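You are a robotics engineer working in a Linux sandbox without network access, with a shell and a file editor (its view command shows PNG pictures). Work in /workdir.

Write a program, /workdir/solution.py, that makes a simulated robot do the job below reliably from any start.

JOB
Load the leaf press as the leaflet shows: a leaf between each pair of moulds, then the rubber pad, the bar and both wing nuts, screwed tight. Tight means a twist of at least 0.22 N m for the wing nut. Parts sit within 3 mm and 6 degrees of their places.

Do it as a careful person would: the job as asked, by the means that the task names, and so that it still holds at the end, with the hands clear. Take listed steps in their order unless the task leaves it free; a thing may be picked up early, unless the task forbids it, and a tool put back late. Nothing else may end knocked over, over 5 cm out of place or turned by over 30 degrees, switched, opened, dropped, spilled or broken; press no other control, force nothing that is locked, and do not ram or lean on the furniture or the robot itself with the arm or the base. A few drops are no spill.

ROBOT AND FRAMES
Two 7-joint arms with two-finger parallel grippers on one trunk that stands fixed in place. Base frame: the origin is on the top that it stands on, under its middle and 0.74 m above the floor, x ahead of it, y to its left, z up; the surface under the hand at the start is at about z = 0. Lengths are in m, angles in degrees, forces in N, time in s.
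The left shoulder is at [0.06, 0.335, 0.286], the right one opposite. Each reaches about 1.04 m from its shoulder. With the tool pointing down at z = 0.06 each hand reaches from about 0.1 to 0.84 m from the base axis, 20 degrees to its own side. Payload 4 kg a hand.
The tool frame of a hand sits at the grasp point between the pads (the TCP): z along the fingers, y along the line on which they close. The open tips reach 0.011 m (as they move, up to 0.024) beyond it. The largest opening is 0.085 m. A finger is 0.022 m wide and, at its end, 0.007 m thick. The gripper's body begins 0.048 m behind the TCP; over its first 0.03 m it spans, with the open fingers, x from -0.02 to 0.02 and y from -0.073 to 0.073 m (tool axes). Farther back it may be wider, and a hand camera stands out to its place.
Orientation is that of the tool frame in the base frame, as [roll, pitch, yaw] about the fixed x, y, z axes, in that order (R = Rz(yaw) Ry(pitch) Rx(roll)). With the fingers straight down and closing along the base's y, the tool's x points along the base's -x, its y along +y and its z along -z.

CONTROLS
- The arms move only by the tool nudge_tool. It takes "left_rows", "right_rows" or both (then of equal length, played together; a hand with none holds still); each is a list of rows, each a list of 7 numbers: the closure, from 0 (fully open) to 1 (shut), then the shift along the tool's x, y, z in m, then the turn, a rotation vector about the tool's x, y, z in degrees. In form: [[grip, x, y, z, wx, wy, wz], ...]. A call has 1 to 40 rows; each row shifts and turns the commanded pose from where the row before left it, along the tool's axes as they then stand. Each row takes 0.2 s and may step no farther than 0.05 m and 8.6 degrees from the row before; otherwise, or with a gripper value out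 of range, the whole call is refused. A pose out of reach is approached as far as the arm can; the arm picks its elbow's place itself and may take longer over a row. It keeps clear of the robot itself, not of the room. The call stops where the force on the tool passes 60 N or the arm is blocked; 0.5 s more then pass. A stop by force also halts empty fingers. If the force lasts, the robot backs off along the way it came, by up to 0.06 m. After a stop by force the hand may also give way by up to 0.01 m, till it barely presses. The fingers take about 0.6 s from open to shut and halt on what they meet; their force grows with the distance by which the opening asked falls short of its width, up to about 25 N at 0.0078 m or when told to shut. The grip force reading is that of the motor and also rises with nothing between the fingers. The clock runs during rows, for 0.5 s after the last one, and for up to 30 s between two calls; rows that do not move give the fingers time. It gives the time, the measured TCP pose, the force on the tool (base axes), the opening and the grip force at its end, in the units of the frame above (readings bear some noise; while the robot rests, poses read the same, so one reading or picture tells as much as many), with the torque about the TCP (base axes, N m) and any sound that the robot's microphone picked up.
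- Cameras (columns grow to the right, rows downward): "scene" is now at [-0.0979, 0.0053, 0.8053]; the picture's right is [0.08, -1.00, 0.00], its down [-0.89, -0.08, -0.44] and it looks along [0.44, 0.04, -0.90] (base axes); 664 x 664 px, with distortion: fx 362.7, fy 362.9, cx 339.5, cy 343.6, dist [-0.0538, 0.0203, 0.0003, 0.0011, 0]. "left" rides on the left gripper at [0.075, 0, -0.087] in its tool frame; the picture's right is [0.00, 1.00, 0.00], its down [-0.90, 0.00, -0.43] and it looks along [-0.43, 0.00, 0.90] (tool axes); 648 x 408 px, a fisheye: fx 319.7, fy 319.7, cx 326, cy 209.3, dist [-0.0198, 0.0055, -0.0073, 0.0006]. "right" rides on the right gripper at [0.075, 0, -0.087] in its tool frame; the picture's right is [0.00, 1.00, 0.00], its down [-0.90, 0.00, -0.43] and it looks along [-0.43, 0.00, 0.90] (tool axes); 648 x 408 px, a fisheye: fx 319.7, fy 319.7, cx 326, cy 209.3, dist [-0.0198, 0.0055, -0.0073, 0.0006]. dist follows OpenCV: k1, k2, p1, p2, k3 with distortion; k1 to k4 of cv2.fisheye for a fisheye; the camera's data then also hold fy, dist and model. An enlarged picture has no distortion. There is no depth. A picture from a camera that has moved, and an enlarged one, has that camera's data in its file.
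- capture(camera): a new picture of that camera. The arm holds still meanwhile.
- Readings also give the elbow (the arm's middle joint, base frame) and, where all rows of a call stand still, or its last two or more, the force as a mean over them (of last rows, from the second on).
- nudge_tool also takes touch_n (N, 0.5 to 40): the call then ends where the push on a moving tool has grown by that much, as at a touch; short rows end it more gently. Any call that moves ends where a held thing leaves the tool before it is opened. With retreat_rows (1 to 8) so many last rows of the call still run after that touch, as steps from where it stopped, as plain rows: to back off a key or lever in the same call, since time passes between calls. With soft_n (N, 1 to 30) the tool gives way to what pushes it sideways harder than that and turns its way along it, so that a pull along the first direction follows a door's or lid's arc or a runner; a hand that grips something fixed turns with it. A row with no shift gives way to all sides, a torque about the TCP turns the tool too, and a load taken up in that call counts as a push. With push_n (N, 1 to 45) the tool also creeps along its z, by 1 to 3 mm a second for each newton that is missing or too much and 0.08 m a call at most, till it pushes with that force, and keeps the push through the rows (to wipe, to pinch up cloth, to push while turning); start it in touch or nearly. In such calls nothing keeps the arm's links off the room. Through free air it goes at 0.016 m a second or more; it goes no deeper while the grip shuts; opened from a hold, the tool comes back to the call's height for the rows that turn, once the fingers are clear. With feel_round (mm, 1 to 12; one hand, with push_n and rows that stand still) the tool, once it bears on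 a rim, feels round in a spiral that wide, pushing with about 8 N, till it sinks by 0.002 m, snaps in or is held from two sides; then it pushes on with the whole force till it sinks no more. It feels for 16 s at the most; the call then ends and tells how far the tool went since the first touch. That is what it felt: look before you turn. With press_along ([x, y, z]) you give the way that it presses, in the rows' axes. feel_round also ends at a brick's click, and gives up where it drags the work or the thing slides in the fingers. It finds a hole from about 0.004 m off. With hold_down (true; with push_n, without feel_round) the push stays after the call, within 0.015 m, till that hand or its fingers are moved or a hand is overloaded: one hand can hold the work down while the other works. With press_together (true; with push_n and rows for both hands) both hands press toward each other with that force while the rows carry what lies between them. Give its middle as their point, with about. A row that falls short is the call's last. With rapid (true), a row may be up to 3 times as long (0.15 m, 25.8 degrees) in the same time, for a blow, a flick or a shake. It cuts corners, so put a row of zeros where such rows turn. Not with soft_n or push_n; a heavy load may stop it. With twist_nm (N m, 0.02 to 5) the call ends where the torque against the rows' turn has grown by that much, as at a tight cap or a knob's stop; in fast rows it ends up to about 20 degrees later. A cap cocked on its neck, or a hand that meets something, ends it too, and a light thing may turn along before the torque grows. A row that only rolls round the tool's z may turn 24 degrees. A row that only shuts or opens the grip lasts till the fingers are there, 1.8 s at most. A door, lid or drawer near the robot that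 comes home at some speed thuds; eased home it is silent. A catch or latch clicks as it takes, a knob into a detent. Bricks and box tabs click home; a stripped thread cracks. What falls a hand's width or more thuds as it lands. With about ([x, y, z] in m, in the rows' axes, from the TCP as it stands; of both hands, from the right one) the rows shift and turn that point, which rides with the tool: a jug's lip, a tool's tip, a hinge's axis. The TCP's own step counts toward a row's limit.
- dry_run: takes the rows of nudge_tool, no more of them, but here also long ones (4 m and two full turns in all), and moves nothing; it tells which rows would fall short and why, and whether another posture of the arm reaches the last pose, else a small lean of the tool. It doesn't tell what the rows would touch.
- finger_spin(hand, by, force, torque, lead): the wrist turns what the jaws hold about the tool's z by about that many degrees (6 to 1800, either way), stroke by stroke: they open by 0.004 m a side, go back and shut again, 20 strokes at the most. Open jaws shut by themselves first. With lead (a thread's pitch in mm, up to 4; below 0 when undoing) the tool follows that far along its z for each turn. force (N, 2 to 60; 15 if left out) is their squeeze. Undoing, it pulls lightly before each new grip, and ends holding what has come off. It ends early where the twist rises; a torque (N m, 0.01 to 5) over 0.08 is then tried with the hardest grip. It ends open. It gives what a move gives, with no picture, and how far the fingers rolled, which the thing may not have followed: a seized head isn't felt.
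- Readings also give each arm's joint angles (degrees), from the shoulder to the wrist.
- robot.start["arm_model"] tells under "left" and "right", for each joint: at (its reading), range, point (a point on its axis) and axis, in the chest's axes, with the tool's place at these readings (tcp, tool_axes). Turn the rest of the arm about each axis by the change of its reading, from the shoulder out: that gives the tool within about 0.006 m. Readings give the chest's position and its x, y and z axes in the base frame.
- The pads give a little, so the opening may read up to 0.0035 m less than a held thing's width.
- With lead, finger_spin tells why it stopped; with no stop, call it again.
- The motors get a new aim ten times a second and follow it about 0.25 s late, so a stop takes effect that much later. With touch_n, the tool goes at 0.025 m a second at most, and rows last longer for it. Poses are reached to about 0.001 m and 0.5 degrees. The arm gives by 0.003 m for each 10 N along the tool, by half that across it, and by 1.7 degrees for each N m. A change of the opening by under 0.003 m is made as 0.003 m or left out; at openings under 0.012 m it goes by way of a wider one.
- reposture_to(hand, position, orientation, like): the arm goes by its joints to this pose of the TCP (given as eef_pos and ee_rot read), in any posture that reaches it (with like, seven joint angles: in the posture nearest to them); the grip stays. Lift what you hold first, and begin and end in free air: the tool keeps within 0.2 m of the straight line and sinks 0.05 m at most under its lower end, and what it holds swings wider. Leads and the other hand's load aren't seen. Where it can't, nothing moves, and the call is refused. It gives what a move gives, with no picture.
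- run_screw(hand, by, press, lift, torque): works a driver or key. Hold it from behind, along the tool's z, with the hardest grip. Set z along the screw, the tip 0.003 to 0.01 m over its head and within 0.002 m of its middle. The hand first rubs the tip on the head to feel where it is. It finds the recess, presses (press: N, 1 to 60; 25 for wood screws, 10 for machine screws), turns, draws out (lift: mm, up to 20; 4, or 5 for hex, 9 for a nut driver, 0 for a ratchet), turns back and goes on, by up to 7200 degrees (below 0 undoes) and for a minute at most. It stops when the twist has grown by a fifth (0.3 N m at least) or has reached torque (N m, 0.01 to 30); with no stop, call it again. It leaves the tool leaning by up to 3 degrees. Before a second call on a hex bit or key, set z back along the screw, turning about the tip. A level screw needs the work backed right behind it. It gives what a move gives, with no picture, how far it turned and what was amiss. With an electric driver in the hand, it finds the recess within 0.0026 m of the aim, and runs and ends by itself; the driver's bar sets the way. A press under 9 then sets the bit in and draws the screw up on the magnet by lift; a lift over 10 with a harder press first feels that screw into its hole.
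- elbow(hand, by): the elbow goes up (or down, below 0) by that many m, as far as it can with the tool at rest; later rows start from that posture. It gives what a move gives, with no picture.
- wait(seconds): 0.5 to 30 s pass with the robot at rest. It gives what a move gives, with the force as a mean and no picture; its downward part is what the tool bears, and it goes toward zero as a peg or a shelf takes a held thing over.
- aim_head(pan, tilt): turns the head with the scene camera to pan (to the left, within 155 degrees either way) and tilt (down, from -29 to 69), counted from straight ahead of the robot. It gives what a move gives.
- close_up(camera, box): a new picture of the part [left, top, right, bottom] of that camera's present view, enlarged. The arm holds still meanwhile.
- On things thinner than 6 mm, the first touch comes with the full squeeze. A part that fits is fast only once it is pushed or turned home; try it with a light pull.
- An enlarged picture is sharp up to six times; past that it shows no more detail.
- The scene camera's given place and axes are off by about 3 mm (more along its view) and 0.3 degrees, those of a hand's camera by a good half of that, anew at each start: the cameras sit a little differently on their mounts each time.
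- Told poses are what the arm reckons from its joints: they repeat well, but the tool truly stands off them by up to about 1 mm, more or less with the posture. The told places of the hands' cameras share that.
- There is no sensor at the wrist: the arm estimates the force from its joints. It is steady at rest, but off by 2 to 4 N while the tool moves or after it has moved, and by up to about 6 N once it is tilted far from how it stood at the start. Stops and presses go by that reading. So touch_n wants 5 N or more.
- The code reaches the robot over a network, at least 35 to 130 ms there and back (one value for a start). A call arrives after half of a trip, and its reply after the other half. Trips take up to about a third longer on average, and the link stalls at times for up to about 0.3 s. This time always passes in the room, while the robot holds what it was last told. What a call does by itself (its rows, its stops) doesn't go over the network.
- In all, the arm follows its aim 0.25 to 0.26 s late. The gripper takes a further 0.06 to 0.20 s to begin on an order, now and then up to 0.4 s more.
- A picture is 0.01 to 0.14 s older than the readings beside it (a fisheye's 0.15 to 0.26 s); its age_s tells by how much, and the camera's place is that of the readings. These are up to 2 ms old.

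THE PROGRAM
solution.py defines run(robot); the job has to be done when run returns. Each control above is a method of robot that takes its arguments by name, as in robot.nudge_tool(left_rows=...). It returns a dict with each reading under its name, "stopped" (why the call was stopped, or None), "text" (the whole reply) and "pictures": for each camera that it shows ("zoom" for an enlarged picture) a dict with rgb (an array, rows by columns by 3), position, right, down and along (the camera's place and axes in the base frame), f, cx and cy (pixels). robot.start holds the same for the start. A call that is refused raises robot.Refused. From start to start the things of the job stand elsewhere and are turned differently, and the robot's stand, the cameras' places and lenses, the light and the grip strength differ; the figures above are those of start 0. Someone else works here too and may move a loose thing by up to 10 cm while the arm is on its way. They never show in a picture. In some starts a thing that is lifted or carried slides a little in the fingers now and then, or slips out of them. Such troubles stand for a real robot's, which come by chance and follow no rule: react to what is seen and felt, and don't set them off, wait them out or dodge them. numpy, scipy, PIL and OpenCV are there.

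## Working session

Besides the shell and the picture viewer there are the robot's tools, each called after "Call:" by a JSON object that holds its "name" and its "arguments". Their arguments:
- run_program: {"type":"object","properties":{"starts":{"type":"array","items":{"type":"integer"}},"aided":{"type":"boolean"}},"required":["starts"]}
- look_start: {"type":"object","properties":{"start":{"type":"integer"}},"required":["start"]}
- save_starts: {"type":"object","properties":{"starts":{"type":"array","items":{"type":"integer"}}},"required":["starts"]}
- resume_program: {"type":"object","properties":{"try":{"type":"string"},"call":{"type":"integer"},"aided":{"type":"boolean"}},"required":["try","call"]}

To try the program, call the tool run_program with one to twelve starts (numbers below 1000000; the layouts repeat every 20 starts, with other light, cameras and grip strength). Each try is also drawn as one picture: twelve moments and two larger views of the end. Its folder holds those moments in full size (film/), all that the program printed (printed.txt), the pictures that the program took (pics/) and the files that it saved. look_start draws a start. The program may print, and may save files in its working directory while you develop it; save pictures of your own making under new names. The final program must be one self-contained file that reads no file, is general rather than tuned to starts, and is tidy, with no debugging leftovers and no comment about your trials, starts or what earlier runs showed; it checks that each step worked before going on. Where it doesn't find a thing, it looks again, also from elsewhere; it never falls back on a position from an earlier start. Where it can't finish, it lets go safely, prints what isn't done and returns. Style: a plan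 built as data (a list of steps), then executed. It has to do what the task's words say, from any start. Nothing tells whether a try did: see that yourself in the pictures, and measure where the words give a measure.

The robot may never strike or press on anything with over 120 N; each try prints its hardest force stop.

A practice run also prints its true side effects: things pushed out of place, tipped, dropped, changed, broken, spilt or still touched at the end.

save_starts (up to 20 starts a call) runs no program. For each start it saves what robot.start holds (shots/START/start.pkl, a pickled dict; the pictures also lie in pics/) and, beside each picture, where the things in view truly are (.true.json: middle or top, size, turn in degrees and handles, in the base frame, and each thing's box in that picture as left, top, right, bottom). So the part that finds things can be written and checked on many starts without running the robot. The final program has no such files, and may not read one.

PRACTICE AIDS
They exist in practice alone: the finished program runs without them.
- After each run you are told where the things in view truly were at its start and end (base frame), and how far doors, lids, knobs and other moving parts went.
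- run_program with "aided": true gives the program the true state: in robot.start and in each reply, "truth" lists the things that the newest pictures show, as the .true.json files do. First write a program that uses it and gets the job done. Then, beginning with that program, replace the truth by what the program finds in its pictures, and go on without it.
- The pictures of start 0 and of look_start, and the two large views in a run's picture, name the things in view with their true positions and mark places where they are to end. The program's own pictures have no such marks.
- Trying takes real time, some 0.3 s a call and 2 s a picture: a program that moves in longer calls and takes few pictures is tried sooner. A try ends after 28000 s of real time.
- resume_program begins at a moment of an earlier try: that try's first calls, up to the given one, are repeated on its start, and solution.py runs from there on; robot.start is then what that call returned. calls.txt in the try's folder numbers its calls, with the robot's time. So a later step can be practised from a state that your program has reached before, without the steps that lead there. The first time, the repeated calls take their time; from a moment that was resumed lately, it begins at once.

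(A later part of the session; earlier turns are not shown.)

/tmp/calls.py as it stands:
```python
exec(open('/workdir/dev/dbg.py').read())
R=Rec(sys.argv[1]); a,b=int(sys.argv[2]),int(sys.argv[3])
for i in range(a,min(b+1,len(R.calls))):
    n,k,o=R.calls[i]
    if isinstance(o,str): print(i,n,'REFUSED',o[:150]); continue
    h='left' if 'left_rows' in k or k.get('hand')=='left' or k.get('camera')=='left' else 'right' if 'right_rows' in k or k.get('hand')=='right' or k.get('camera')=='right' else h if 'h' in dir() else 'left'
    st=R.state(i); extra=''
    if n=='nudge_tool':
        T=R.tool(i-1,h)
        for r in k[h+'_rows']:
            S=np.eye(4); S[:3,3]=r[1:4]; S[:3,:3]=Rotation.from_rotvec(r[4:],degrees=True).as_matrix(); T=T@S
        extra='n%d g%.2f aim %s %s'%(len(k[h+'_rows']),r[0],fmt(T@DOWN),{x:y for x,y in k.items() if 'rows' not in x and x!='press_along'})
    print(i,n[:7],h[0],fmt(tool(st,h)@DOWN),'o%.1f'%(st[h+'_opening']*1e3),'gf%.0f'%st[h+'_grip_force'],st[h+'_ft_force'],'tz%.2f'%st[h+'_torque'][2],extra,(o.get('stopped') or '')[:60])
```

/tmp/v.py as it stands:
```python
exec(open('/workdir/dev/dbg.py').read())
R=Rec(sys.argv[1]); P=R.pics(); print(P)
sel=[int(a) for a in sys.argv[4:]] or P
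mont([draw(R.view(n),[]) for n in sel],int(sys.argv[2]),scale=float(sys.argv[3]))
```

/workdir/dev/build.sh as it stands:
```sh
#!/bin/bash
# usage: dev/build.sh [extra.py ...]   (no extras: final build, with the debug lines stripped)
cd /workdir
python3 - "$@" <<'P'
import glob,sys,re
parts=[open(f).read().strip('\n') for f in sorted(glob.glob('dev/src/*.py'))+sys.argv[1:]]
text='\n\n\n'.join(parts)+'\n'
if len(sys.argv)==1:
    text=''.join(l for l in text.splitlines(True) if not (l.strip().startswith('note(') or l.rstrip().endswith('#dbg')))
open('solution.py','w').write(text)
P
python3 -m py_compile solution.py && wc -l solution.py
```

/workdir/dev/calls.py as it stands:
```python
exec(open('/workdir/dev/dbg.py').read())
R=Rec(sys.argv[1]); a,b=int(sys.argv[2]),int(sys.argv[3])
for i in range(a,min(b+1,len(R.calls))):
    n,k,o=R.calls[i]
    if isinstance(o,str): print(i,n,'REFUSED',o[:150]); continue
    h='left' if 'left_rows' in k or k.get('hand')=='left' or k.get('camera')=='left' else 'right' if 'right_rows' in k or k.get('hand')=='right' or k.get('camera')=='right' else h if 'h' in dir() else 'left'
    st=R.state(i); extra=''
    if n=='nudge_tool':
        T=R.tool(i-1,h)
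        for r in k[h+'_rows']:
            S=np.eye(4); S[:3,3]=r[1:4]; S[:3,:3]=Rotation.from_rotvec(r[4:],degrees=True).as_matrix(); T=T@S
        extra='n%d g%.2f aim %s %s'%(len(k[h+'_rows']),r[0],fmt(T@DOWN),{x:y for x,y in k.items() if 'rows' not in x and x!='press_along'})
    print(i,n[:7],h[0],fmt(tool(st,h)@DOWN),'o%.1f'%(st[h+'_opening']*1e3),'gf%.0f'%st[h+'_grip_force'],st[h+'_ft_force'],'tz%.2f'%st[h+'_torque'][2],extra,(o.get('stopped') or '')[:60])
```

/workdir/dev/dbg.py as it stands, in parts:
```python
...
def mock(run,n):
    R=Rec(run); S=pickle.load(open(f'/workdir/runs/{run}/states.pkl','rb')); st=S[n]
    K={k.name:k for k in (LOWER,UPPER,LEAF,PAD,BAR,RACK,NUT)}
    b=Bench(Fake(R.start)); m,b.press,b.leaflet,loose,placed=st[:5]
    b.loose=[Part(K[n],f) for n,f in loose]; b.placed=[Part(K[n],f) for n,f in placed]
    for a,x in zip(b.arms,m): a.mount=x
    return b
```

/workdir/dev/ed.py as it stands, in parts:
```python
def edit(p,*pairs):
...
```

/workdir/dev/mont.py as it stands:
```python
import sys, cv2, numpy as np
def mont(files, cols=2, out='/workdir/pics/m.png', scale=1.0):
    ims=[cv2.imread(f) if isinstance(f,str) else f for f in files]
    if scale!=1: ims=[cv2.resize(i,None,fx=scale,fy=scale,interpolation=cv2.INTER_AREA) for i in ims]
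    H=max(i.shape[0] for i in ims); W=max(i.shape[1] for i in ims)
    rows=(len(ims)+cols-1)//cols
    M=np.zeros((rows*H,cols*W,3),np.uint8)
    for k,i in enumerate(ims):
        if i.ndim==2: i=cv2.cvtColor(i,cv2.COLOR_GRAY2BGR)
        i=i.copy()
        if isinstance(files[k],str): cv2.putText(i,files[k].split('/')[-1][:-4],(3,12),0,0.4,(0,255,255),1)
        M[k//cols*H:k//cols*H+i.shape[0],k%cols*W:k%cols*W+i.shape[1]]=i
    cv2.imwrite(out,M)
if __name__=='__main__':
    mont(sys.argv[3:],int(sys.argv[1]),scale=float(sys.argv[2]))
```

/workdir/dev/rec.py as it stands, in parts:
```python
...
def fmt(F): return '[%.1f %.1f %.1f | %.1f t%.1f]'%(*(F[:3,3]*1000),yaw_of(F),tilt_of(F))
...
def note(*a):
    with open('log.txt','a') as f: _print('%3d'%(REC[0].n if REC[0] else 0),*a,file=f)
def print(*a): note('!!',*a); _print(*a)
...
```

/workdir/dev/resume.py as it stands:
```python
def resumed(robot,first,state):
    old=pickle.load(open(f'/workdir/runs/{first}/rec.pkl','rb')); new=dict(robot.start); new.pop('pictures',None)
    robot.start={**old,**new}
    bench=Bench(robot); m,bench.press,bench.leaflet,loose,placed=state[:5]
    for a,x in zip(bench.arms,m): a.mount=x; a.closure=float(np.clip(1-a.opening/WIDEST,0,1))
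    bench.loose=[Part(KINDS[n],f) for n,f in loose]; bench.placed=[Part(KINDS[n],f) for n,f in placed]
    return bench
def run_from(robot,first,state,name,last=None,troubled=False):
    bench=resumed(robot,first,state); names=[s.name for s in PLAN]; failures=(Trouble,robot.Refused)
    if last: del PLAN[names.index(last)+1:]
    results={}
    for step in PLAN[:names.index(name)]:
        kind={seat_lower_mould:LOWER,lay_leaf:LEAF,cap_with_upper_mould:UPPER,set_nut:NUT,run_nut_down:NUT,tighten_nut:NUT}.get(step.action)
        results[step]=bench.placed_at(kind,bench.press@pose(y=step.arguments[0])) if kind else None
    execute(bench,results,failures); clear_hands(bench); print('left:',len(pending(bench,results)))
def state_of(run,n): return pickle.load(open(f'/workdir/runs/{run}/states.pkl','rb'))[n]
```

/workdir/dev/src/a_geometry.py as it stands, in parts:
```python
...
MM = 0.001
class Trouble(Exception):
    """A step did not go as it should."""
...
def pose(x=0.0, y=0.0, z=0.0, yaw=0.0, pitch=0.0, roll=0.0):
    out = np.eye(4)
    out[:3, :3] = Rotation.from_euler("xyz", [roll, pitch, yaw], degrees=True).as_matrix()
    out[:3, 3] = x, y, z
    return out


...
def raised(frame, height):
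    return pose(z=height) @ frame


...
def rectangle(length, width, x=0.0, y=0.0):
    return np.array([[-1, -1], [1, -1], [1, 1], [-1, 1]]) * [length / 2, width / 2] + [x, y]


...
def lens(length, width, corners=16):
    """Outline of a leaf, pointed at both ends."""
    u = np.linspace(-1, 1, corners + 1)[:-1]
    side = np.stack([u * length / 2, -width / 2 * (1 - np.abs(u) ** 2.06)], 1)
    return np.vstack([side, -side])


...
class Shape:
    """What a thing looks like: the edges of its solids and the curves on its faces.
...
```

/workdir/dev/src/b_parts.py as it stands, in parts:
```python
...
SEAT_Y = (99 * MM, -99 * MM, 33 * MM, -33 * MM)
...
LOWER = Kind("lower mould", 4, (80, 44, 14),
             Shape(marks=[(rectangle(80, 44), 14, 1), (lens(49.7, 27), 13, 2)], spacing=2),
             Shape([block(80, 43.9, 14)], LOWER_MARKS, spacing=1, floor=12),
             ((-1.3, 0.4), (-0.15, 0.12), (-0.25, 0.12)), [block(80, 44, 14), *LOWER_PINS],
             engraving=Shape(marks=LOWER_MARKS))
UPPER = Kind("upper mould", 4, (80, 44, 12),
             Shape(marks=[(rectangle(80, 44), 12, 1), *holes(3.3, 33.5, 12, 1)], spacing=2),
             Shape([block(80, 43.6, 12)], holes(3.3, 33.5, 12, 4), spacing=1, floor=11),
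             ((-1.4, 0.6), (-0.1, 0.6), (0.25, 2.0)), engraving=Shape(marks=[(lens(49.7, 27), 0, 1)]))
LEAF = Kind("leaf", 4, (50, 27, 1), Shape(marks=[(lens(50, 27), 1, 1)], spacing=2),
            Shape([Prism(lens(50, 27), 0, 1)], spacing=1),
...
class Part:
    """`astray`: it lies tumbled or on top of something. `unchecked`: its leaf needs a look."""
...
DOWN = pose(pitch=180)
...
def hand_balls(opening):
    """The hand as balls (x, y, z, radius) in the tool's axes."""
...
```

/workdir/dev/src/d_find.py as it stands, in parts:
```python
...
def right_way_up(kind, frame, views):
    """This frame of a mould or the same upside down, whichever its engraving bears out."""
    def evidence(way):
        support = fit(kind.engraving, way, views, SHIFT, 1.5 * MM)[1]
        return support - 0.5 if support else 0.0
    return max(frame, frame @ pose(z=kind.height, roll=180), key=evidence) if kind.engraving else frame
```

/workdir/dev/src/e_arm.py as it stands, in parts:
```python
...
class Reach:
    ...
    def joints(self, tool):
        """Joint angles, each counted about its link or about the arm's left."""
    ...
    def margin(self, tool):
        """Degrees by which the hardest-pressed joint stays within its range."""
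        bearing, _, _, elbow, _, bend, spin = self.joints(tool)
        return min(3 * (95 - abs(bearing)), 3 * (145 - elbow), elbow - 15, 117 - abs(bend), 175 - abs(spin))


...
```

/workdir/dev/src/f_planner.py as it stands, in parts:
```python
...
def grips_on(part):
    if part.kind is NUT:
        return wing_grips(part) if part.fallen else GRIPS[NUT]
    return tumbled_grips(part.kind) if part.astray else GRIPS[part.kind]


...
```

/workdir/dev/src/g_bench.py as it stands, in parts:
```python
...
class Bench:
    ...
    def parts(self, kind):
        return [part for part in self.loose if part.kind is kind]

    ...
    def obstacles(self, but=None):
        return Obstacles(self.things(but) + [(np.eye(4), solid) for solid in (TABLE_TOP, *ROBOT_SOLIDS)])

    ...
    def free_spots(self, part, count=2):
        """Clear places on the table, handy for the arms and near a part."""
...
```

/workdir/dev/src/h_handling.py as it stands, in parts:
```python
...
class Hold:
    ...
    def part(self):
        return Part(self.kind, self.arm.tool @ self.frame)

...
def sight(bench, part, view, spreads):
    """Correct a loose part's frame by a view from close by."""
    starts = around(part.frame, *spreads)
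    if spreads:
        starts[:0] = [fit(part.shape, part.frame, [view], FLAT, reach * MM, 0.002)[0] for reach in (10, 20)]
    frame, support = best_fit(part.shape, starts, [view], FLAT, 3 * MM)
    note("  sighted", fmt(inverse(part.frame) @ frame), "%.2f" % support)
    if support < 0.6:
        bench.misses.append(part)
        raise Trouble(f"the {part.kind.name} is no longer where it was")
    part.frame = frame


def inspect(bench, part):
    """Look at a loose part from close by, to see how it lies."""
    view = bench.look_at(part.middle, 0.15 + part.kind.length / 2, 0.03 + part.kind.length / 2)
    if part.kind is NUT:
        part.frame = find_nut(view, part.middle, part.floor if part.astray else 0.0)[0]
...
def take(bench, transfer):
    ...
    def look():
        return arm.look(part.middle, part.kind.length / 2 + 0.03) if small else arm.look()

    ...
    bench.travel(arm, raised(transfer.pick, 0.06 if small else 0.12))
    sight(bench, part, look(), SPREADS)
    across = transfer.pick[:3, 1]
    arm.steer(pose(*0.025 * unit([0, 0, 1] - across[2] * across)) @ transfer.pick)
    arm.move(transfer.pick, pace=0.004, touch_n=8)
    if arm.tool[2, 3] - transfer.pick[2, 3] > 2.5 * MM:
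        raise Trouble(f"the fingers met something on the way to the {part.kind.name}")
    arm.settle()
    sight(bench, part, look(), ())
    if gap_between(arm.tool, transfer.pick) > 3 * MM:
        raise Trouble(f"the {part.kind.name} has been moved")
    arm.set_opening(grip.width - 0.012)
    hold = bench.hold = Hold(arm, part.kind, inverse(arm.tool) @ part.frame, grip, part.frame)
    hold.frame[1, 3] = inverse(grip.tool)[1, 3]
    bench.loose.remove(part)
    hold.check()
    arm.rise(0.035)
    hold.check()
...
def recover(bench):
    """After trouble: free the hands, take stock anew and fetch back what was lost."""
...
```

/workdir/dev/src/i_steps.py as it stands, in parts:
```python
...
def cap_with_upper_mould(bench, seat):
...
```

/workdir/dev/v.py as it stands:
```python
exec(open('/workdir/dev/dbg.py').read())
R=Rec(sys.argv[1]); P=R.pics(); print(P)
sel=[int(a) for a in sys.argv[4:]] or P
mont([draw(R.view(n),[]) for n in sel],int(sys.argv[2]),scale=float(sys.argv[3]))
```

View /workdir/pics/m.png

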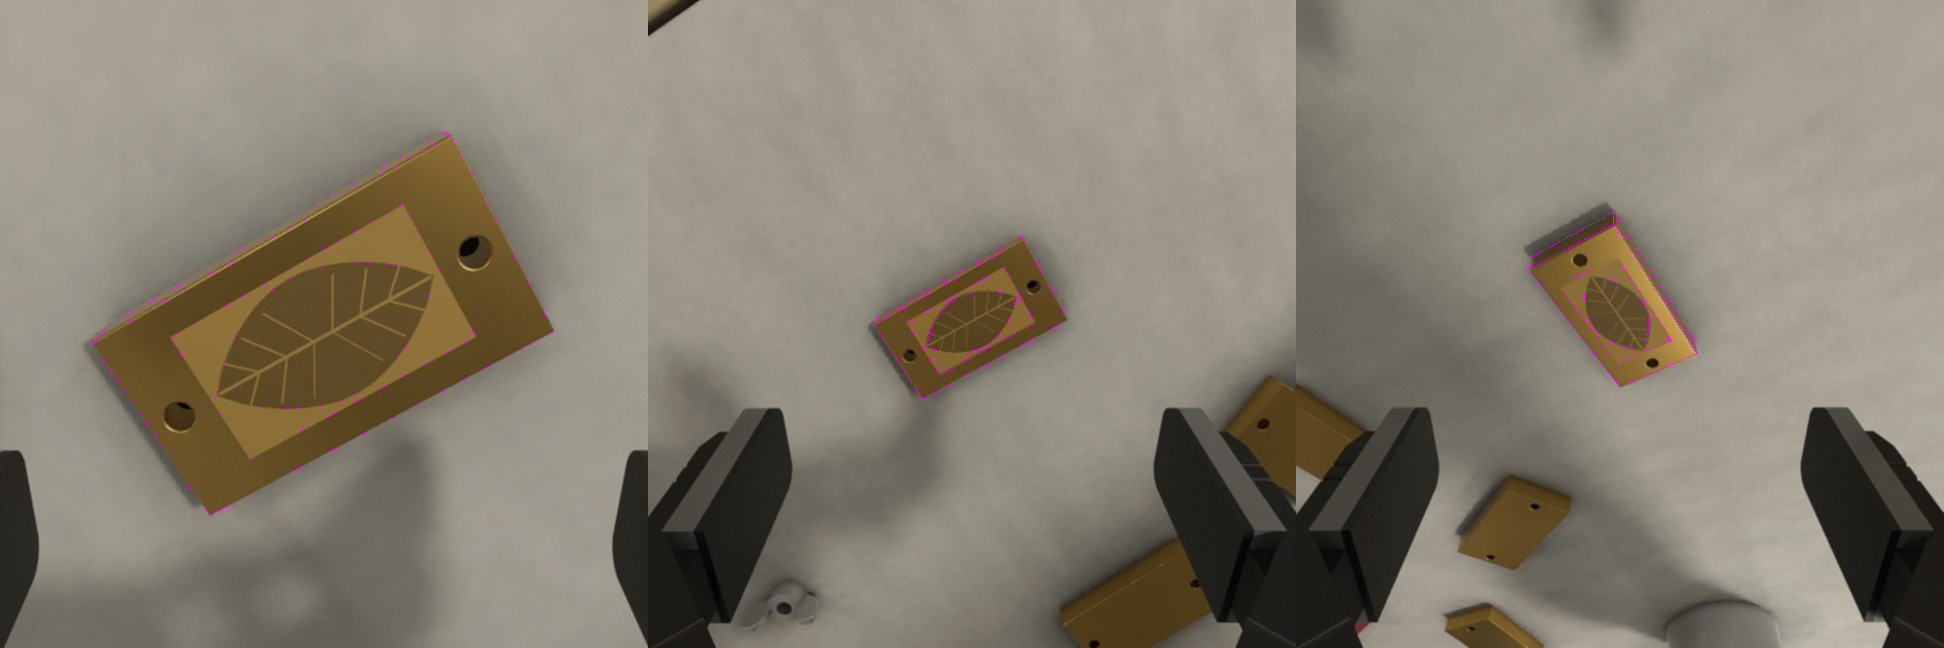

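```bash
cd /workdir && python3 - <<'E'
exec(open('dev/ed.py').read())
edit('b_parts.py',("""((-1.4, 0.6), (-0.1, 0.6), (0.25, 2.0)), engraving=Shape(marks=[(lens(49.7, 27), 0, 1)]))""",
"""((-1.4, 0.6), (-0.1, 0.6), (0.25, 2.0)),
             engraving=Shape(marks=[(rectangle(52, 30), 0, 1), (lens(49.7, 27), 0, 1)]))"""))
edit('h_handling.py',("""    part.frame = frame


def inspect""","""    part.frame = frame
    if spreads and not part.astray and right_way_up(part.kind, frame, [view]) is not frame:
        bench.lost = part
        raise Trouble(f"the {part.kind.name} lies upside down")


def inspect"""),
("""    sight(bench, part, look(), ())
    if gap""","""    if not part.astray:
        sight(bench, part, look(), ())
    if gap"""))
E
cat > dev/x14.py <<'E'
def run(robot):
    bench=resumed(robot,'024_start49',state_of('024_start49',220))
    bench.lost=Part(UPPER,pose(0.39,-0.42,0.012,roll=180))
    recover(bench)
    note('NOW',*[fmt(p.frame) for p in bench.parts(UPPER)])
    cap_with_upper_mould(bench,SEAT_Y[1])
E
dev/build.sh dev/resume.py dev/x14.py dev/rec.py; head -3 runs/028_start49/calls.txt | cut -c1-150; wc -l runs/028_start49/calls.txt
```

```text
1978 solution.py
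1 7.7 s reposture_to
2 8.8 s wait
3 8.8 s close_up
309 runs/028_start49/calls.txt
```

```bash
cd /workdir && grep -n "upside down" solution.py | head; tail -5 dev/x14.py; sed -n '272,280p' runs/028_start49/calls.txt
```

```text
693:    """This frame of a mould or the same upside down, whichever its engraving bears out."""
1361:        raise Trouble(f"the {part.kind.name} lies upside down")
    bench=resumed(robot,'024_start49',state_of('024_start49',220))
    bench.lost=Part(UPPER,pose(0.39,-0.42,0.012,roll=180))
    recover(bench)
    note('NOW',*[fmt(p.frame) for p in bench.parts(UPPER)])
    cap_with_upper_mould(bench,SEAT_Y[1])
272 418.4 s nudge_tool
273 419.7 s nudge_tool
274 421.2 s nudge_tool
275 422.2 s wait
276 430.8 s nudge_tool
277 431.8 s wait
278 431.9 s close_up
279 432.8 s nudge_tool
280 433.8 s nudge_tool
```

Call:
{"name": "resume_program", "arguments": {"try": "028_start49", "call": 278}}

```text
start 49: the program ran to its end; ended at 609 s after 94 calls; force stops 0; side effects: none; picture: runs/029_start49/film.png
truly, at the start (base frame, m): lower mould middle [0.254, 0.264, 0.011], turned -82.0 degrees; leaf blank middle [0.483, 0.368, 0.019], turned -90.0 degrees; upper mould middle [0.151, -0.163, 0.006], turned -93.0 degrees; lower mould middle [0.265, 0.393, 0.011], turned -89.0 degrees; leaf blank middle [0.483, 0.312, 0.019], turned -90.0 degrees; upper mould middle [0.274, -0.272, 0.006], turned -152.0 degrees; lower mould middle [0.374, 0.266, 0.011], turned -105.0 degrees; leaf blank middle [0.483, 0.256, 0.019], turned -90.0 degrees; upper mould middle [0.39, -0.226, 0.006], turned -82.0 degrees; lower mould middle [0.383, 0.346, 0.011], turned -88.0 degrees; leaf blank middle [0.483, 0.2, 0.019], turned -90.0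 degrees; upper mould middle [0.383, -0.3, 0.006], turned -105.0 degrees; rubber pad middle [0.189, 0.054, 0.005], turned -68.0 degrees; press bar middle [0.449, -0.017, 0.008], turned -91.0 degrees; wing nut middle [0.583, -0.212, 0.012], turned 9.0 degrees; wing nut middle [0.56, -0.329, 0.012], turned -20.0 degrees
truly, at the end (base frame, m): lower mould middle [0.338, -0.009, 0.027], turned 90.0 degrees; leaf blank middle [0.339, 0.122, 0.029], turned -91.0 degrees; upper mould middle [0.151, -0.163, 0.006], turned -93.0 degrees; lower mould middle [0.337, 0.058, 0.027], turned 90.0 degrees; leaf blank middle [0.338, 0.057, 0.029], turned -90.0 degrees; upper mould middle [0.274, -0.272, 0.006], turned -152.0 degrees; lower mould middle [0.338, 0.123, 0.027], turned 89.0 degrees; leaf blank middle [0.338, -0.074, 0.029], turned -90.0 degrees; upper mould middle [0.339, -0.076, 0.036], turned -90.0 degrees; lower mould middle [0.338, -0.076, 0.027], turned -90.0 degrees; leaf blank middle [0.337, -0.009, 0.029], turned 90.0 degrees; upper mould middle [0.389, -0.448, 0.006], turned -90.0 degrees; rubber pad middle [0.189, 0.054, 0.005], turned -68.0 degrees; press bar middle [0.449, -0.017, 0.008], turned -91.0 degrees; wing nut middle [0.583, -0.212, 0.012], turned 9.0 degrees; wing nut middle [0.56, -0.329, 0.012], turned -20.0 degrees
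```

```bash
cd /workdir && cat runs/029_start49/log.txt; python3 dev/v.py 029_start49 6 0.45
```

```text
 14   speck [ 556.08 -326.94   10.  ] [562.5 -334.0 0.0 | 160.0 t0.0] 0.81
 15   speck [ 574.25 -209.96   10.  ] [585.2 -217.2 0.0 | 8.6 t0.0] 0.86
 15   upper mould [390.8 -419.0 0.0 | 0.1 t0.0] [152.5 -165.7 0.0 | 176.9 t0.0] [391.3 -229.7 0.0 | 7.7 t0.0] [275.1 -275.6 0.0 | 117.4 t0.0]
 15   rack [483.5 285.1 0.0 | 90.1 t0.0]
 15   rubber pad [190.6 51.9 0.0 | 111.5 t0.0]
 15   bar [452.4 -18.8 0.0 | 89.2 t0.0]
 15   wing nut [562.5 -334.0 0.0 | 160.0 t0.0] [585.2 -217.2 0.0 | 8.6 t0.0]
 21   hunted [390.7 -419.6 12.8 | 0.0 t179.2] floor 0.3 0.83
 21   right grip 80 lean 44 cost 12.3 [390.7 -419.6 12.8 | 0.0 t179.2]
 24   sighted [-0.9 0.5 -0.0 | 0.6 t0.0] 0.82
 35   put down [ 0.19 -0.26  0.6 ]
 44   hunted [390.2 -424.9 22.5 | 179.6 t89.5] floor -0.1 0.78
 44   right grip 80 lean 45 cost 3.3 [390.2 -424.9 22.5 | 179.6 t89.5]
 47   sighted [0.2 -0.0 0.6 | 0.0 t0.9] 0.76
 60   put down [0.16 0.41 0.51]
 69   hunted [390.7 -448.4 0.8 | 0.5 t1.8] floor -0.2 0.84
 69 NOW [390.7 -448.4 0.0 | 0.5 t0.0] [152.5 -165.7 0.0 | 176.9 t0.0] [391.3 -229.7 0.0 | 7.7 t0.0] [275.1 -275.6 0.0 | 117.4 t0.0]
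 69   right grip 80 lean 0 cost 0.9 [391.3 -229.7 0.0 | 7.7 t0.0]
 72   sighted [-0.3 5.4 0.0 | 0.5 t0.0] 0.93
 76   sighted [0.0 -0.1 0.0 | -0.1 t0.0] 0.89
 82   in hand [0.0 -0.0 -0.1 | -0.1 t0.6] [-0.61  0.   -0.06] 0.94 [0.0 0.4 -0.5 | -0.0 t0.0] 0.92
 82   mould [0.6 0.9 0.0 | 0.1 t0.0] 0.90
 90   lowered False [ 0.13  0.66 -0.54] [-1.8, 2.6, 3.5]
 94   placed [0.2 -0.7 0.7 | -0.4 t0.8] corner 1.2 0.89
[9, 10, 11, 12, 13, 14, 15, 18, 21, 24, 41, 44, 47, 66, 69, 72, 76, 82, 94]
```

View /workdir/pics/m.png

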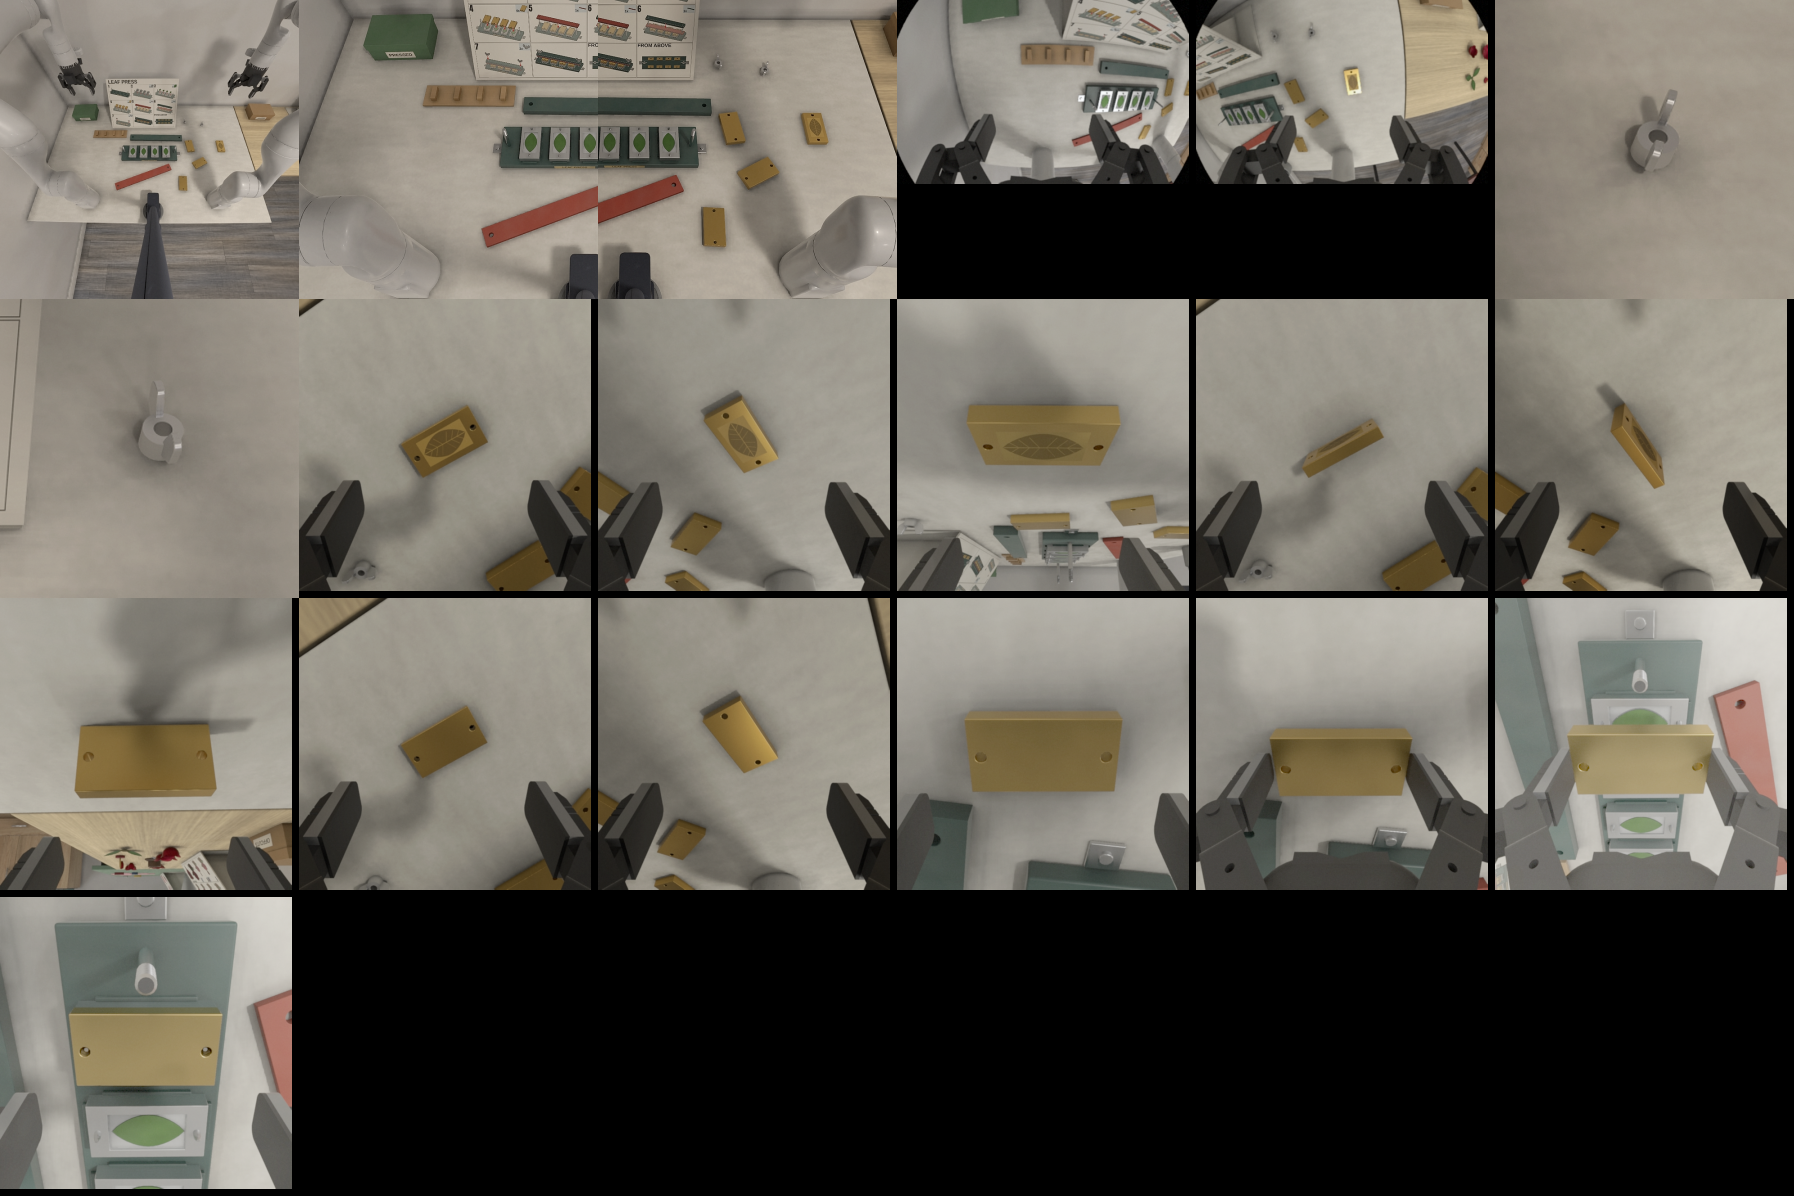

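```bash
cd /workdir && sed -n '/^ 76/,/^111/p' runs/024_start40/log.txt | cut -c1-170 | head -30; python3 dev/calls.py 024_start40 84 96 | cut -c1-200
```

```text
 76   placed [0.0 -0.2 -0.1 | -0.0 t0.1] corner -0.1 0.98
 76 seat lower mould 3
 76   left grip 80 lean 24 cost 3.3 [223.8 271.7 0.0 | 38.2 t0.0]
 79   sighted [0.1 0.4 0.0 | 0.3 t0.0] 0.96
 87   sighted [-0.6 0.5 0.0 | 0.1 t0.0] 0.97
 91   SOUND heard: thud
 91   stopped: stopped in row 17 (left hand): the held thing left the tool; the commanded pose is now the measured one
 91 !! seat lower mould 3: the left hand was stopped on its way
107   speck [ 435.78 -353.37   10.  ] [432.3 -353.2 9.6 | 60.2 t90.0] 0.84
108   speck [ 510.92 -221.45   10.  ] [519.4 -229.7 0.0 | 142.3 t0.0] 0.83
108   lower mould [214.6 388.0 0.0 | 6.1 t0.0] [346.5 162.5 0.0 | 0.6 t0.0]
108   upper mould [208.1 -333.5 0.0 | 152.7 t0.0] [357.8 -297.5 0.0 | 173.5 t0.0] [413.4 -196.1 0.0 | 87.8 t0.0] [231.0 -200.1 0.0 | 152.4 t0.0]
108   leaf [491.5 330.9 18.0 | -1.0 t0.0] [492.3 274.3 18.0 | 1.1 t0.0] [491.9 218.3 18.0 | -1.5 t0.0] [491.2 386.9 18.0 | 0.9 t0.0]
108   rack [489.5 300.8 0.0 | 90.0 t0.0]
108   rubber pad [186.7 31.1 0.0 | 76.5 t0.0]
108   bar [498.0 -9.1 0.0 | 91.2 t0.0]
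108   wing nut [432.3 -353.2 9.6 | 60.2 t90.0] [519.4 -229.7 0.0 | 142.3 t0.0]
108 seat lower mould 3
111   comb [337.6 122.2 16.8 | 1.1 t0.8] 0.84
84 nudge_t l [227.3 268.0 46.4 | 128.5 t23.7] o85.2 gf0 [0.0, -0.3, -1.5] tz0.17 n1 g0.00 aim [227.0 268.0 46.1 | 128.5 t24.1] {} 
85 nudge_t l [226.1 268.0 21.6 | 128.6 t24.2] o85.2 gf0 [0.2, -0.4, -0.7] tz0.20 n7 g0.00 aim [227.0 267.8 21.3 | 128.5 t24.0] {'touch_n': 8} 
86 wait l [226.3 268.0 21.8 | 128.6 t24.2] o85.2 gf0 [0.1, -0.3, -0.7] tz0.20  
87 close_u l [226.3 268.0 21.8 | 128.6 t24.2] o85.2 gf0 [0.1, -0.3, -0.7] tz0.20  
88 nudge_t l [226.4 267.9 21.9 | 128.4 t24.5] o80.0 gf43 [0.7, -0.7, 2.0] tz0.17 n2 g0.20 aim [226.3 268.0 21.8 | 128.6 t24.2] {} 
89 nudge_t l [226.2 268.6 56.6 | 128.4 t24.5] o80.0 gf43 [0.2, 0.1, -1.9] tz-0.04 n4 g0.20 aim [226.4 267.9 56.9 | 128.4 t24.5] {} 
90 wait l [226.3 268.5 56.8 | 128.5 t24.5] o80.0 gf43 [0.2, 0.0, -1.7] tz-0.04  
91 nudge_t l [337.5 51.8 105.4 | 89.8 t24.5] o68.4 gf0 [0.0, -0.3, 0.5] tz0.04 n17 g0.20 aim [337.2 51.7 81.9 | 89.7 t24.5] {} stopped in row 17 (left hand): the held thing left the tool;
92 nudge_t l [337.3 51.7 105.1 | 89.8 t24.4] o72.5 gf0 [0.0, -0.2, 0.4] tz0.04 n2 g0.15 aim [337.5 51.8 105.4 | 89.8 t24.5] {} 
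93 nudge_t l [337.3 51.6 160.8 | 89.8 t24.3] o72.5 gf0 [-0.5, -0.6, -0.6] tz0.00 n5 g0.15 aim [337.3 51.7 160.0 | 89.8 t24.4] {} 
94 wait l [337.4 51.6 160.6 | 89.8 t24.4] o72.5 gf0 [-0.5, -0.7, -0.6] tz-0.01  
95 nudge_t r [474.1 -403.1 336.5 | 170.2 t0.2] o85.2 gf0 [-0.2, 0.6, 1.6] tz0.05 n2 g0.00 aim [474.1 -403.1 336.5 | 170.2 t0.2] {} 
96 nudge_t r [474.1 -403.1 336.5 | 170.2 t0.2] o85.2 gf0 [-0.1, 0.9, 1.4] tz0.05 n2 g0.00 aim [474.1 -403.1 336.5 | 170.2 t0.2] {} 
```

```bash
cd /workdir && cat > dev/x15.py <<'E'
def run(robot):
    run_from(robot,'024_start40',state_of('024_start40',76),'seat lower mould 3','lay leaf 4')
E
dev/build.sh dev/resume.py dev/x15.py dev/rec.py
```

```text
1974 solution.py
```

Call:
{"name": "resume_program", "arguments": {"try": "024_start40", "call": 76}}

```text
start 40: the program ran to its end; ended at 518 s after 204 calls; force stops 0; side effects: none; picture: runs/030_start40/film.png
truly, at the start (base frame, m): lower mould middle [0.224, 0.271, 0.011], turned -52.0 degrees; leaf blank middle [0.488, 0.383, 0.019], turned -89.0 degrees; upper mould middle [0.229, -0.201, 0.006], turned -118.0 degrees; lower mould middle [0.215, 0.387, 0.011], turned -84.0 degrees; leaf blank middle [0.488, 0.327, 0.019], turned -89.0 degrees; upper mould middle [0.206, -0.334, 0.006], turned -117.0 degrees; lower mould middle [0.409, 0.244, 0.011], turned 3.0 degrees; leaf blank middle [0.489, 0.271, 0.019], turned -89.0 degrees; upper mould middle [0.411, -0.197, 0.006], turned 178.0 degrees; lower mould middle [0.347, 0.387, 0.011], turned -85.0 degrees; leaf blank middle [0.489, 0.215, 0.019], turned -89.0 degrees; upper mould middle [0.355, -0.298, 0.006], turned -96.0 degrees; rubber pad middle [0.185, 0.028, 0.005], turned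 -104.0 degrees; press bar middle [0.494, -0.012, 0.008], turned -88.0 degrees; wing nut middle [0.516, -0.23, 0.012], turned -37.0 degrees; wing nut middle [0.44, -0.359, 0.01], turned 61.0 degrees
truly, at the end (base frame, m): lower mould middle [0.36, 0.295, 0.022], turned 89.0 degrees; leaf blank middle [0.488, 0.383, 0.019], turned -89.0 degrees; upper mould middle [0.229, -0.201, 0.006], turned -118.0 degrees; lower mould middle [0.215, 0.387, 0.011], turned -84.0 degrees; leaf blank middle [0.488, 0.327, 0.019], turned -89.0 degrees; upper mould middle [0.206, -0.334, 0.006], turned -117.0 degrees; lower mould middle [0.338, 0.123, 0.027], turned -90.0 degrees; leaf blank middle [0.489, 0.271, 0.019], turned -89.0 degrees; upper mould middle [0.411, -0.197, 0.006], turned 178.0 degrees; lower mould middle [0.337, -0.076, 0.027], turned -90.0 degrees; leaf blank middle [0.489, 0.215, 0.019], turned -89.0 degrees; upper mould middle [0.355, -0.298, 0.006], turned -96.0 degrees; rubber pad middle [0.185, 0.028, 0.005], turned -104.0 degrees; press bar middle [0.494, -0.012, 0.008], turned -88.0 degrees; wing nut middle [0.516, -0.23, 0.012], turned -37.0 degrees; wing nut middle [0.44, -0.359, 0.01], turned 61.0 degrees
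seat lower mould 3: the left hand was stopped on its way
seat lower mould 3: the stray lower mould lies where it cannot be gripped
seat lower mould 3: the stray lower mould lies where it cannot be gripped
seat lower mould 3: the stray lower mould lies where it cannot be gripped
seat lower mould 3: the stray lower mould lies where it cannot be gripped
seat lower mould 3: the stray lower mould lies where it cannot be gripped
left: 6
```

```bash
cd /workdir && cut -c1-170 runs/030_start40/log.txt | head -90
```

```text
  0 seat lower mould 3
  0   left grip 80 lean 24 cost 3.3 [223.8 271.7 0.0 | 38.2 t0.0]
  5   sighted [-0.3 0.4 0.0 | 0.3 t0.0] 0.96
 14   sighted [-0.1 -0.1 0.0 | 0.2 t0.0] 0.96
 18   SOUND heard: thud
 18   stopped: stopped in row 16 (left hand): the held thing left the tool; the commanded pose is now the measured one
 18 !! seat lower mould 3: the left hand was stopped on its way
 34   speck [ 435.78 -353.37   10.  ] [432.3 -353.2 9.6 | 60.2 t90.0] 0.84
 35   speck [ 510.92 -224.45   10.  ] [519.3 -229.7 0.0 | 142.3 t0.0] 0.83
 35   lower mould [214.8 387.6 0.0 | 6.0 t0.0]
 35   upper mould [208.1 -333.5 0.0 | 152.7 t0.0] [357.8 -297.5 0.0 | 173.5 t0.0] [412.8 -198.3 0.0 | 87.3 t0.0] [231.0 -200.0 0.0 | 152.3 t0.0]
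 35   leaf [492.4 274.2 18.0 | 1.4 t0.0] [491.2 330.7 18.0 | 0.0 t0.0] [491.9 218.3 18.0 | -1.6 t0.0] [491.2 386.9 18.0 | 0.9 t0.0]
 35   rack [489.2 300.6 0.0 | 90.8 t0.0]
 35   rubber pad [186.7 31.1 0.0 | 76.4 t0.0]
 35   bar [498.2 -9.2 0.0 | 91.3 t0.0]
 35   wing nut [432.3 -353.2 9.6 | 60.2 t90.0] [519.3 -229.7 0.0 | 142.3 t0.0]
 41   hunted [361.4 78.6 44.5 | -63.1 t170.5] floor 16.9 0.83
 41   left grip 80 lean 46 cost 10.6 [361.4 78.6 44.5 | -63.1 t170.5]
 44   sighted [-0.5 0.6 0.1 | -0.3 t0.0] 0.87
 65   put down [ 0.96 -0.86  0.78]
 75   hunted [359.8 306.3 23.0 | 179.1 t92.6] floor 0.1 0.69
 75 !! seat lower mould 3: the stray lower mould lies where it cannot be gripped
 91   speck [ 435.78 -353.37   10.  ] [432.3 -353.2 9.6 | 60.2 t90.0] 0.84
 92   speck [ 510.92 -221.45   10.  ] [519.4 -229.7 0.0 | 142.3 t0.0] 0.83
 92   lower mould [214.8 387.8 0.0 | 6.0 t0.0]
 92   upper mould [208.1 -333.5 0.0 | 152.7 t0.0] [357.8 -297.5 0.0 | 173.5 t0.0] [412.7 -198.4 0.0 | 87.2 t0.0] [231.0 -200.0 0.0 | 152.4 t0.0]
 92   leaf [492.4 274.2 18.0 | 1.5 t0.0] [491.2 330.7 18.0 | -0.0 t0.0] [492.0 218.3 18.0 | -1.4 t0.0] [491.4 387.0 18.0 | 0.9 t0.0]
 92   rack [488.8 300.6 0.0 | 90.8 t0.0]
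 92   rubber pad [186.7 31.1 0.0 | 76.5 t0.0]
 92   bar [497.9 -9.1 0.0 | 91.2 t0.0]
 92   wing nut [432.3 -353.2 9.6 | 60.2 t90.0] [519.4 -229.7 0.0 | 142.3 t0.0]
 98   hunted [360.1 306.8 23.1 | -1.0 t93.8] floor -0.2 0.67
 98   left grip 80 lean 41 cost 10.3 [360.1 306.8 23.1 | -1.0 t93.8]
101   sighted [-0.9 0.1 1.8 | -0.1 t1.6] 0.66
115   put down [-0.   -0.32  1.11]
125   hunted [360.3 306.1 23.4 | 178.4 t92.0] floor 0.5 0.70
125 !! seat lower mould 3: the stray lower mould lies where it cannot be gripped
141   speck [ 435.78 -353.37   10.  ] [432.3 -353.2 9.6 | 60.2 t90.0] 0.84
142   speck [ 510.92 -224.45   10.  ] [519.4 -229.7 0.0 | 142.2 t0.0] 0.84
142   lower mould [214.5 388.1 0.0 | 6.1 t0.0]
142   upper mould [208.1 -333.5 0.0 | 152.7 t0.0] [357.8 -297.5 0.0 | 173.5 t0.0] [412.8 -198.4 0.0 | 87.1 t0.0] [231.0 -200.1 0.0 | 152.4 t0.0]
142   leaf [492.3 274.2 18.0 | 1.3 t0.0] [491.2 330.7 18.0 | 0.0 t0.0] [492.0 218.3 18.0 | -1.4 t0.0] [491.4 387.2 18.0 | -0.3 t0.0]
142   rack [488.5 300.8 0.0 | 90.7 t0.0]
142   rubber pad [186.7 31.1 0.0 | 76.4 t0.0]
142   bar [498.2 -9.1 0.0 | 91.3 t0.0]
142   wing nut [432.3 -353.2 9.6 | 60.2 t90.0] [519.4 -229.7 0.0 | 142.2 t0.0]
148   hunted [360.3 306.2 22.9 | 178.4 t92.0] floor 0.1 0.75
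148 !! seat lower mould 3: the stray lower mould lies where it cannot be gripped
164   speck [ 435.78 -353.37   10.  ] [432.3 -353.2 9.6 | 60.1 t90.0] 0.84
165   speck [ 510.92 -221.45   10.  ] [519.4 -229.7 0.0 | 142.3 t0.0] 0.83
165   lower mould [214.4 387.8 0.0 | 6.1 t0.0]
165   upper mould [208.1 -333.5 0.0 | 152.7 t0.0] [357.8 -297.5 0.0 | 173.5 t0.0] [412.7 -198.3 0.0 | 87.2 t0.0] [230.9 -200.0 0.0 | 152.4 t0.0]
165   leaf [492.3 274.2 18.0 | 1.3 t0.0] [491.2 330.7 18.0 | 0.0 t0.0] [491.9 218.3 18.0 | -1.7 t0.0] [491.4 387.2 18.0 | -0.6 t0.0]
165   rack [489.8 301.2 0.0 | 89.8 t0.0]
165   rubber pad [186.7 31.1 0.0 | 76.5 t0.0]
165   bar [498.2 -9.2 0.0 | 91.3 t0.0]
165   wing nut [432.3 -353.2 9.6 | 60.1 t90.0] [519.4 -229.7 0.0 | 142.3 t0.0]
171   hunted [360.3 307.2 23.1 | 178.3 t93.9] floor -0.3 0.68
171 !! seat lower mould 3: the stray lower mould lies where it cannot be gripped
187   speck [ 435.78 -353.37   10.  ] [432.3 -353.2 9.6 | 60.2 t90.0] 0.84
188   speck [ 510.92 -221.45   10.  ] [519.4 -229.7 0.0 | 142.3 t0.0] 0.83
188   lower mould [214.8 387.9 0.0 | 5.9 t0.0]
188   upper mould [208.1 -333.5 0.0 | 152.7 t0.0] [357.8 -297.5 0.0 | 173.5 t0.0] [412.7 -198.3 0.0 | 87.2 t0.0] [230.9 -200.0 0.0 | 152.3 t0.0]
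188   leaf [492.3 274.2 18.0 | 1.3 t0.0] [491.2 330.7 18.0 | -0.1 t0.0] [491.8 218.3 18.0 | -1.8 t0.0] [491.1 387.0 18.0 | 0.3 t0.0]
188   rack [488.8 300.6 0.0 | 90.8 t0.0]
188   rubber pad [186.7 31.1 0.0 | 76.5 t0.0]
188   bar [498.4 -9.2 0.0 | 91.4 t0.0]
188   wing nut [432.3 -353.2 9.6 | 60.2 t90.0] [519.4 -229.7 0.0 | 142.3 t0.0]
194   hunted [360.2 306.0 23.5 | 178.7 t92.6] floor 0.5 0.81
194 !! seat lower mould 3: the stray lower mould lies where it cannot be gripped
204 !! left: 6
```

```bash
cd /workdir && cat > /tmp/t5.py <<'E'
exec(open('/workdir/dev/dbg.py').read())
b=mock('024_start40',76)
b.loose=[p for p in b.loose if not (p.kind is LOWER and p.frame[1,3]<0.3)]
for roll in (92.6,-92.6):
  part=Part(LOWER,pose(0.3598,0.3063,0.023,yaw=179.1,roll=roll),astray=True); 
  obs=b.obstacles()
  print('spots',[fmt(s) for s in b.free_spots(part)])
  for g in grips_on(part):
    if g.width>0.06:
        T=part.frame@g.tool
        if T[2,2]<-0.5:
            a=b.arms[0]
            gaps=obs.gaps([raised(T,h) for h in (0,0.02,0.045)],hand_balls(g.opening))/MM
            print(fmt(T@DOWN),T[:3,2],'margin %.0f %.0f'%(a.reach.margin(T),a.reach.margin(raised(T,0.07))),a.reach.joints(T).round(),'gap %.1f'%gaps.min(),gaps.argmin())
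E
python3 /tmp/t5.py; python3 dev/v.py 030_start40 4 0.6 38 41 44 72 75 95 98 101
```

```text
spots ['[360.0 300.0 0.0 | 0.0 t0.0]', '[360.0 360.0 0.0 | 0.0 t0.0]']
[360.1 325.2 28.2 | -90.9 t32.6] [-0.01 -0.54 -0.84] margin 55 59 [ 28.  42.   0. 127. -48.  39. -16.] gap 13.8 55
[360.1 325.2 28.2 | 89.1 t32.6] [-0.01 -0.54 -0.84] margin 11 23 [ 28.  42.   0. 127. -48.  39. 164.] gap 13.8 55
[360.1 326.0 23.7 | -90.9 t47.6] [-0.01 -0.74 -0.67] margin 64 57 [ 36.  52.   0. 120. -47.  53.  -8.] gap 9.4 55
[360.1 326.0 23.7 | 89.1 t47.6] [-0.01 -0.74 -0.67] margin 3 12 [ 36.  52.   0. 120. -47.  53. 172.] gap 9.4 55
[359.7 300.7 21.2 | -90.9 t57.4] [ 0.01  0.84 -0.54] margin 3 8 [ -44.   60.    0.  111.   43.   64. -172.] gap -28.4 18
[359.7 300.7 21.2 | 89.1 t57.4] [ 0.01  0.84 -0.54] margin 53 47 [-44.  60.   0. 111.  43.  64.   8.] gap -30.6 0
[359.7 300.7 24.9 | -90.9 t42.4] [ 0.01  0.67 -0.74] margin 7 15 [ -39.   49.    0.  119.   44.   50. -168.] gap 5.2 18
[359.7 300.7 24.9 | 89.1 t42.4] [ 0.01  0.67 -0.74] margin 67 59 [-39.  49.   0. 119.  44.  50.  12.] gap -7.3 18
[359.7 301.9 29.2 | -90.9 t27.4] [ 0.01  0.46 -0.89] margin 16 28 [ -30.   40.    0.  127.   43.   36. -159.] gap 15.0 55
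[359.7 301.9 29.2 | 89.1 t27.4] [ 0.01  0.46 -0.89] margin 55 61 [-30.  40.   0. 127.  43.  36.  21.] gap -2.9 18
spots ['[360.0 300.0 0.0 | 0.0 t0.0]', '[360.0 360.0 0.0 | 0.0 t0.0]']
[359.5 286.6 23.7 | -90.9 t47.6] [ 0.01  0.74 -0.67] margin 6 13 [ -43.   53.    0.  115.   42.   56. -169.] gap -11.0 18
[359.5 286.6 23.7 | 89.1 t47.6] [ 0.01  0.74 -0.67] margin 61 53 [-43.  53.   0. 115.  42.  56.  11.] gap -11.0 18
[359.5 287.4 28.2 | -90.9 t32.6] [ 0.01  0.54 -0.84] margin 13 23 [ -35.   43.    0.  123.   42.   42. -162.] gap 9.8 18
[359.5 287.4 28.2 | 89.1 t32.6] [ 0.01  0.54 -0.84] margin 66 66 [-35.  43.   0. 123.  42.  42.  18.] gap -7.3 18
[359.9 310.7 29.2 | -90.9 t27.4] [-0.01 -0.46 -0.89] margin 46 52 [ 22.  39.   0. 130. -50.  33. -19.] gap 15.0 55
[359.9 310.7 29.2 | 89.1 t27.4] [-0.01 -0.46 -0.89] margin 14 29 [ 22.  39.   0. 130. -50.  33. 161.] gap 15.0 55
[359.9 311.9 24.9 | -90.9 t42.4] [-0.01 -0.67 -0.74] margin 64 62 [ 32.  48.   0. 124. -51.  47.  -9.] gap 10.4 55
[359.9 311.9 24.9 | 89.1 t42.4] [-0.01 -0.67 -0.74] margin 4 15 [ 32.  48.   0. 124. -51.  47. 171.] gap 10.4 55
[359.9 311.9 21.2 | -90.9 t57.4] [-0.01 -0.84 -0.54] margin 56 51 [ 39.  59.   0. 116. -48.  61.  -4.] gap -14.6 55
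[359.9 311.9 21.2 | 89.1 t57.4] [-0.01 -0.84 -0.54] margin -1 6 [ 39.  59.   0. 116. -48.  61. 176.] gap 7.6 55
[5, 14, 29, 30, 31, 32, 33, 34, 35, 38, 41, 44, 72, 75, 86, 87, 88, 89, 90, 91, 92, 95, 98, 101, 122, 125, 136, 137, 138, 139, 140, 141, 142, 145, 148, 159, 160, 161, 162, 163, 164, 165, 168, 171, 182, 183, 184, 185, 186, 187, 188, 191, 194]
```

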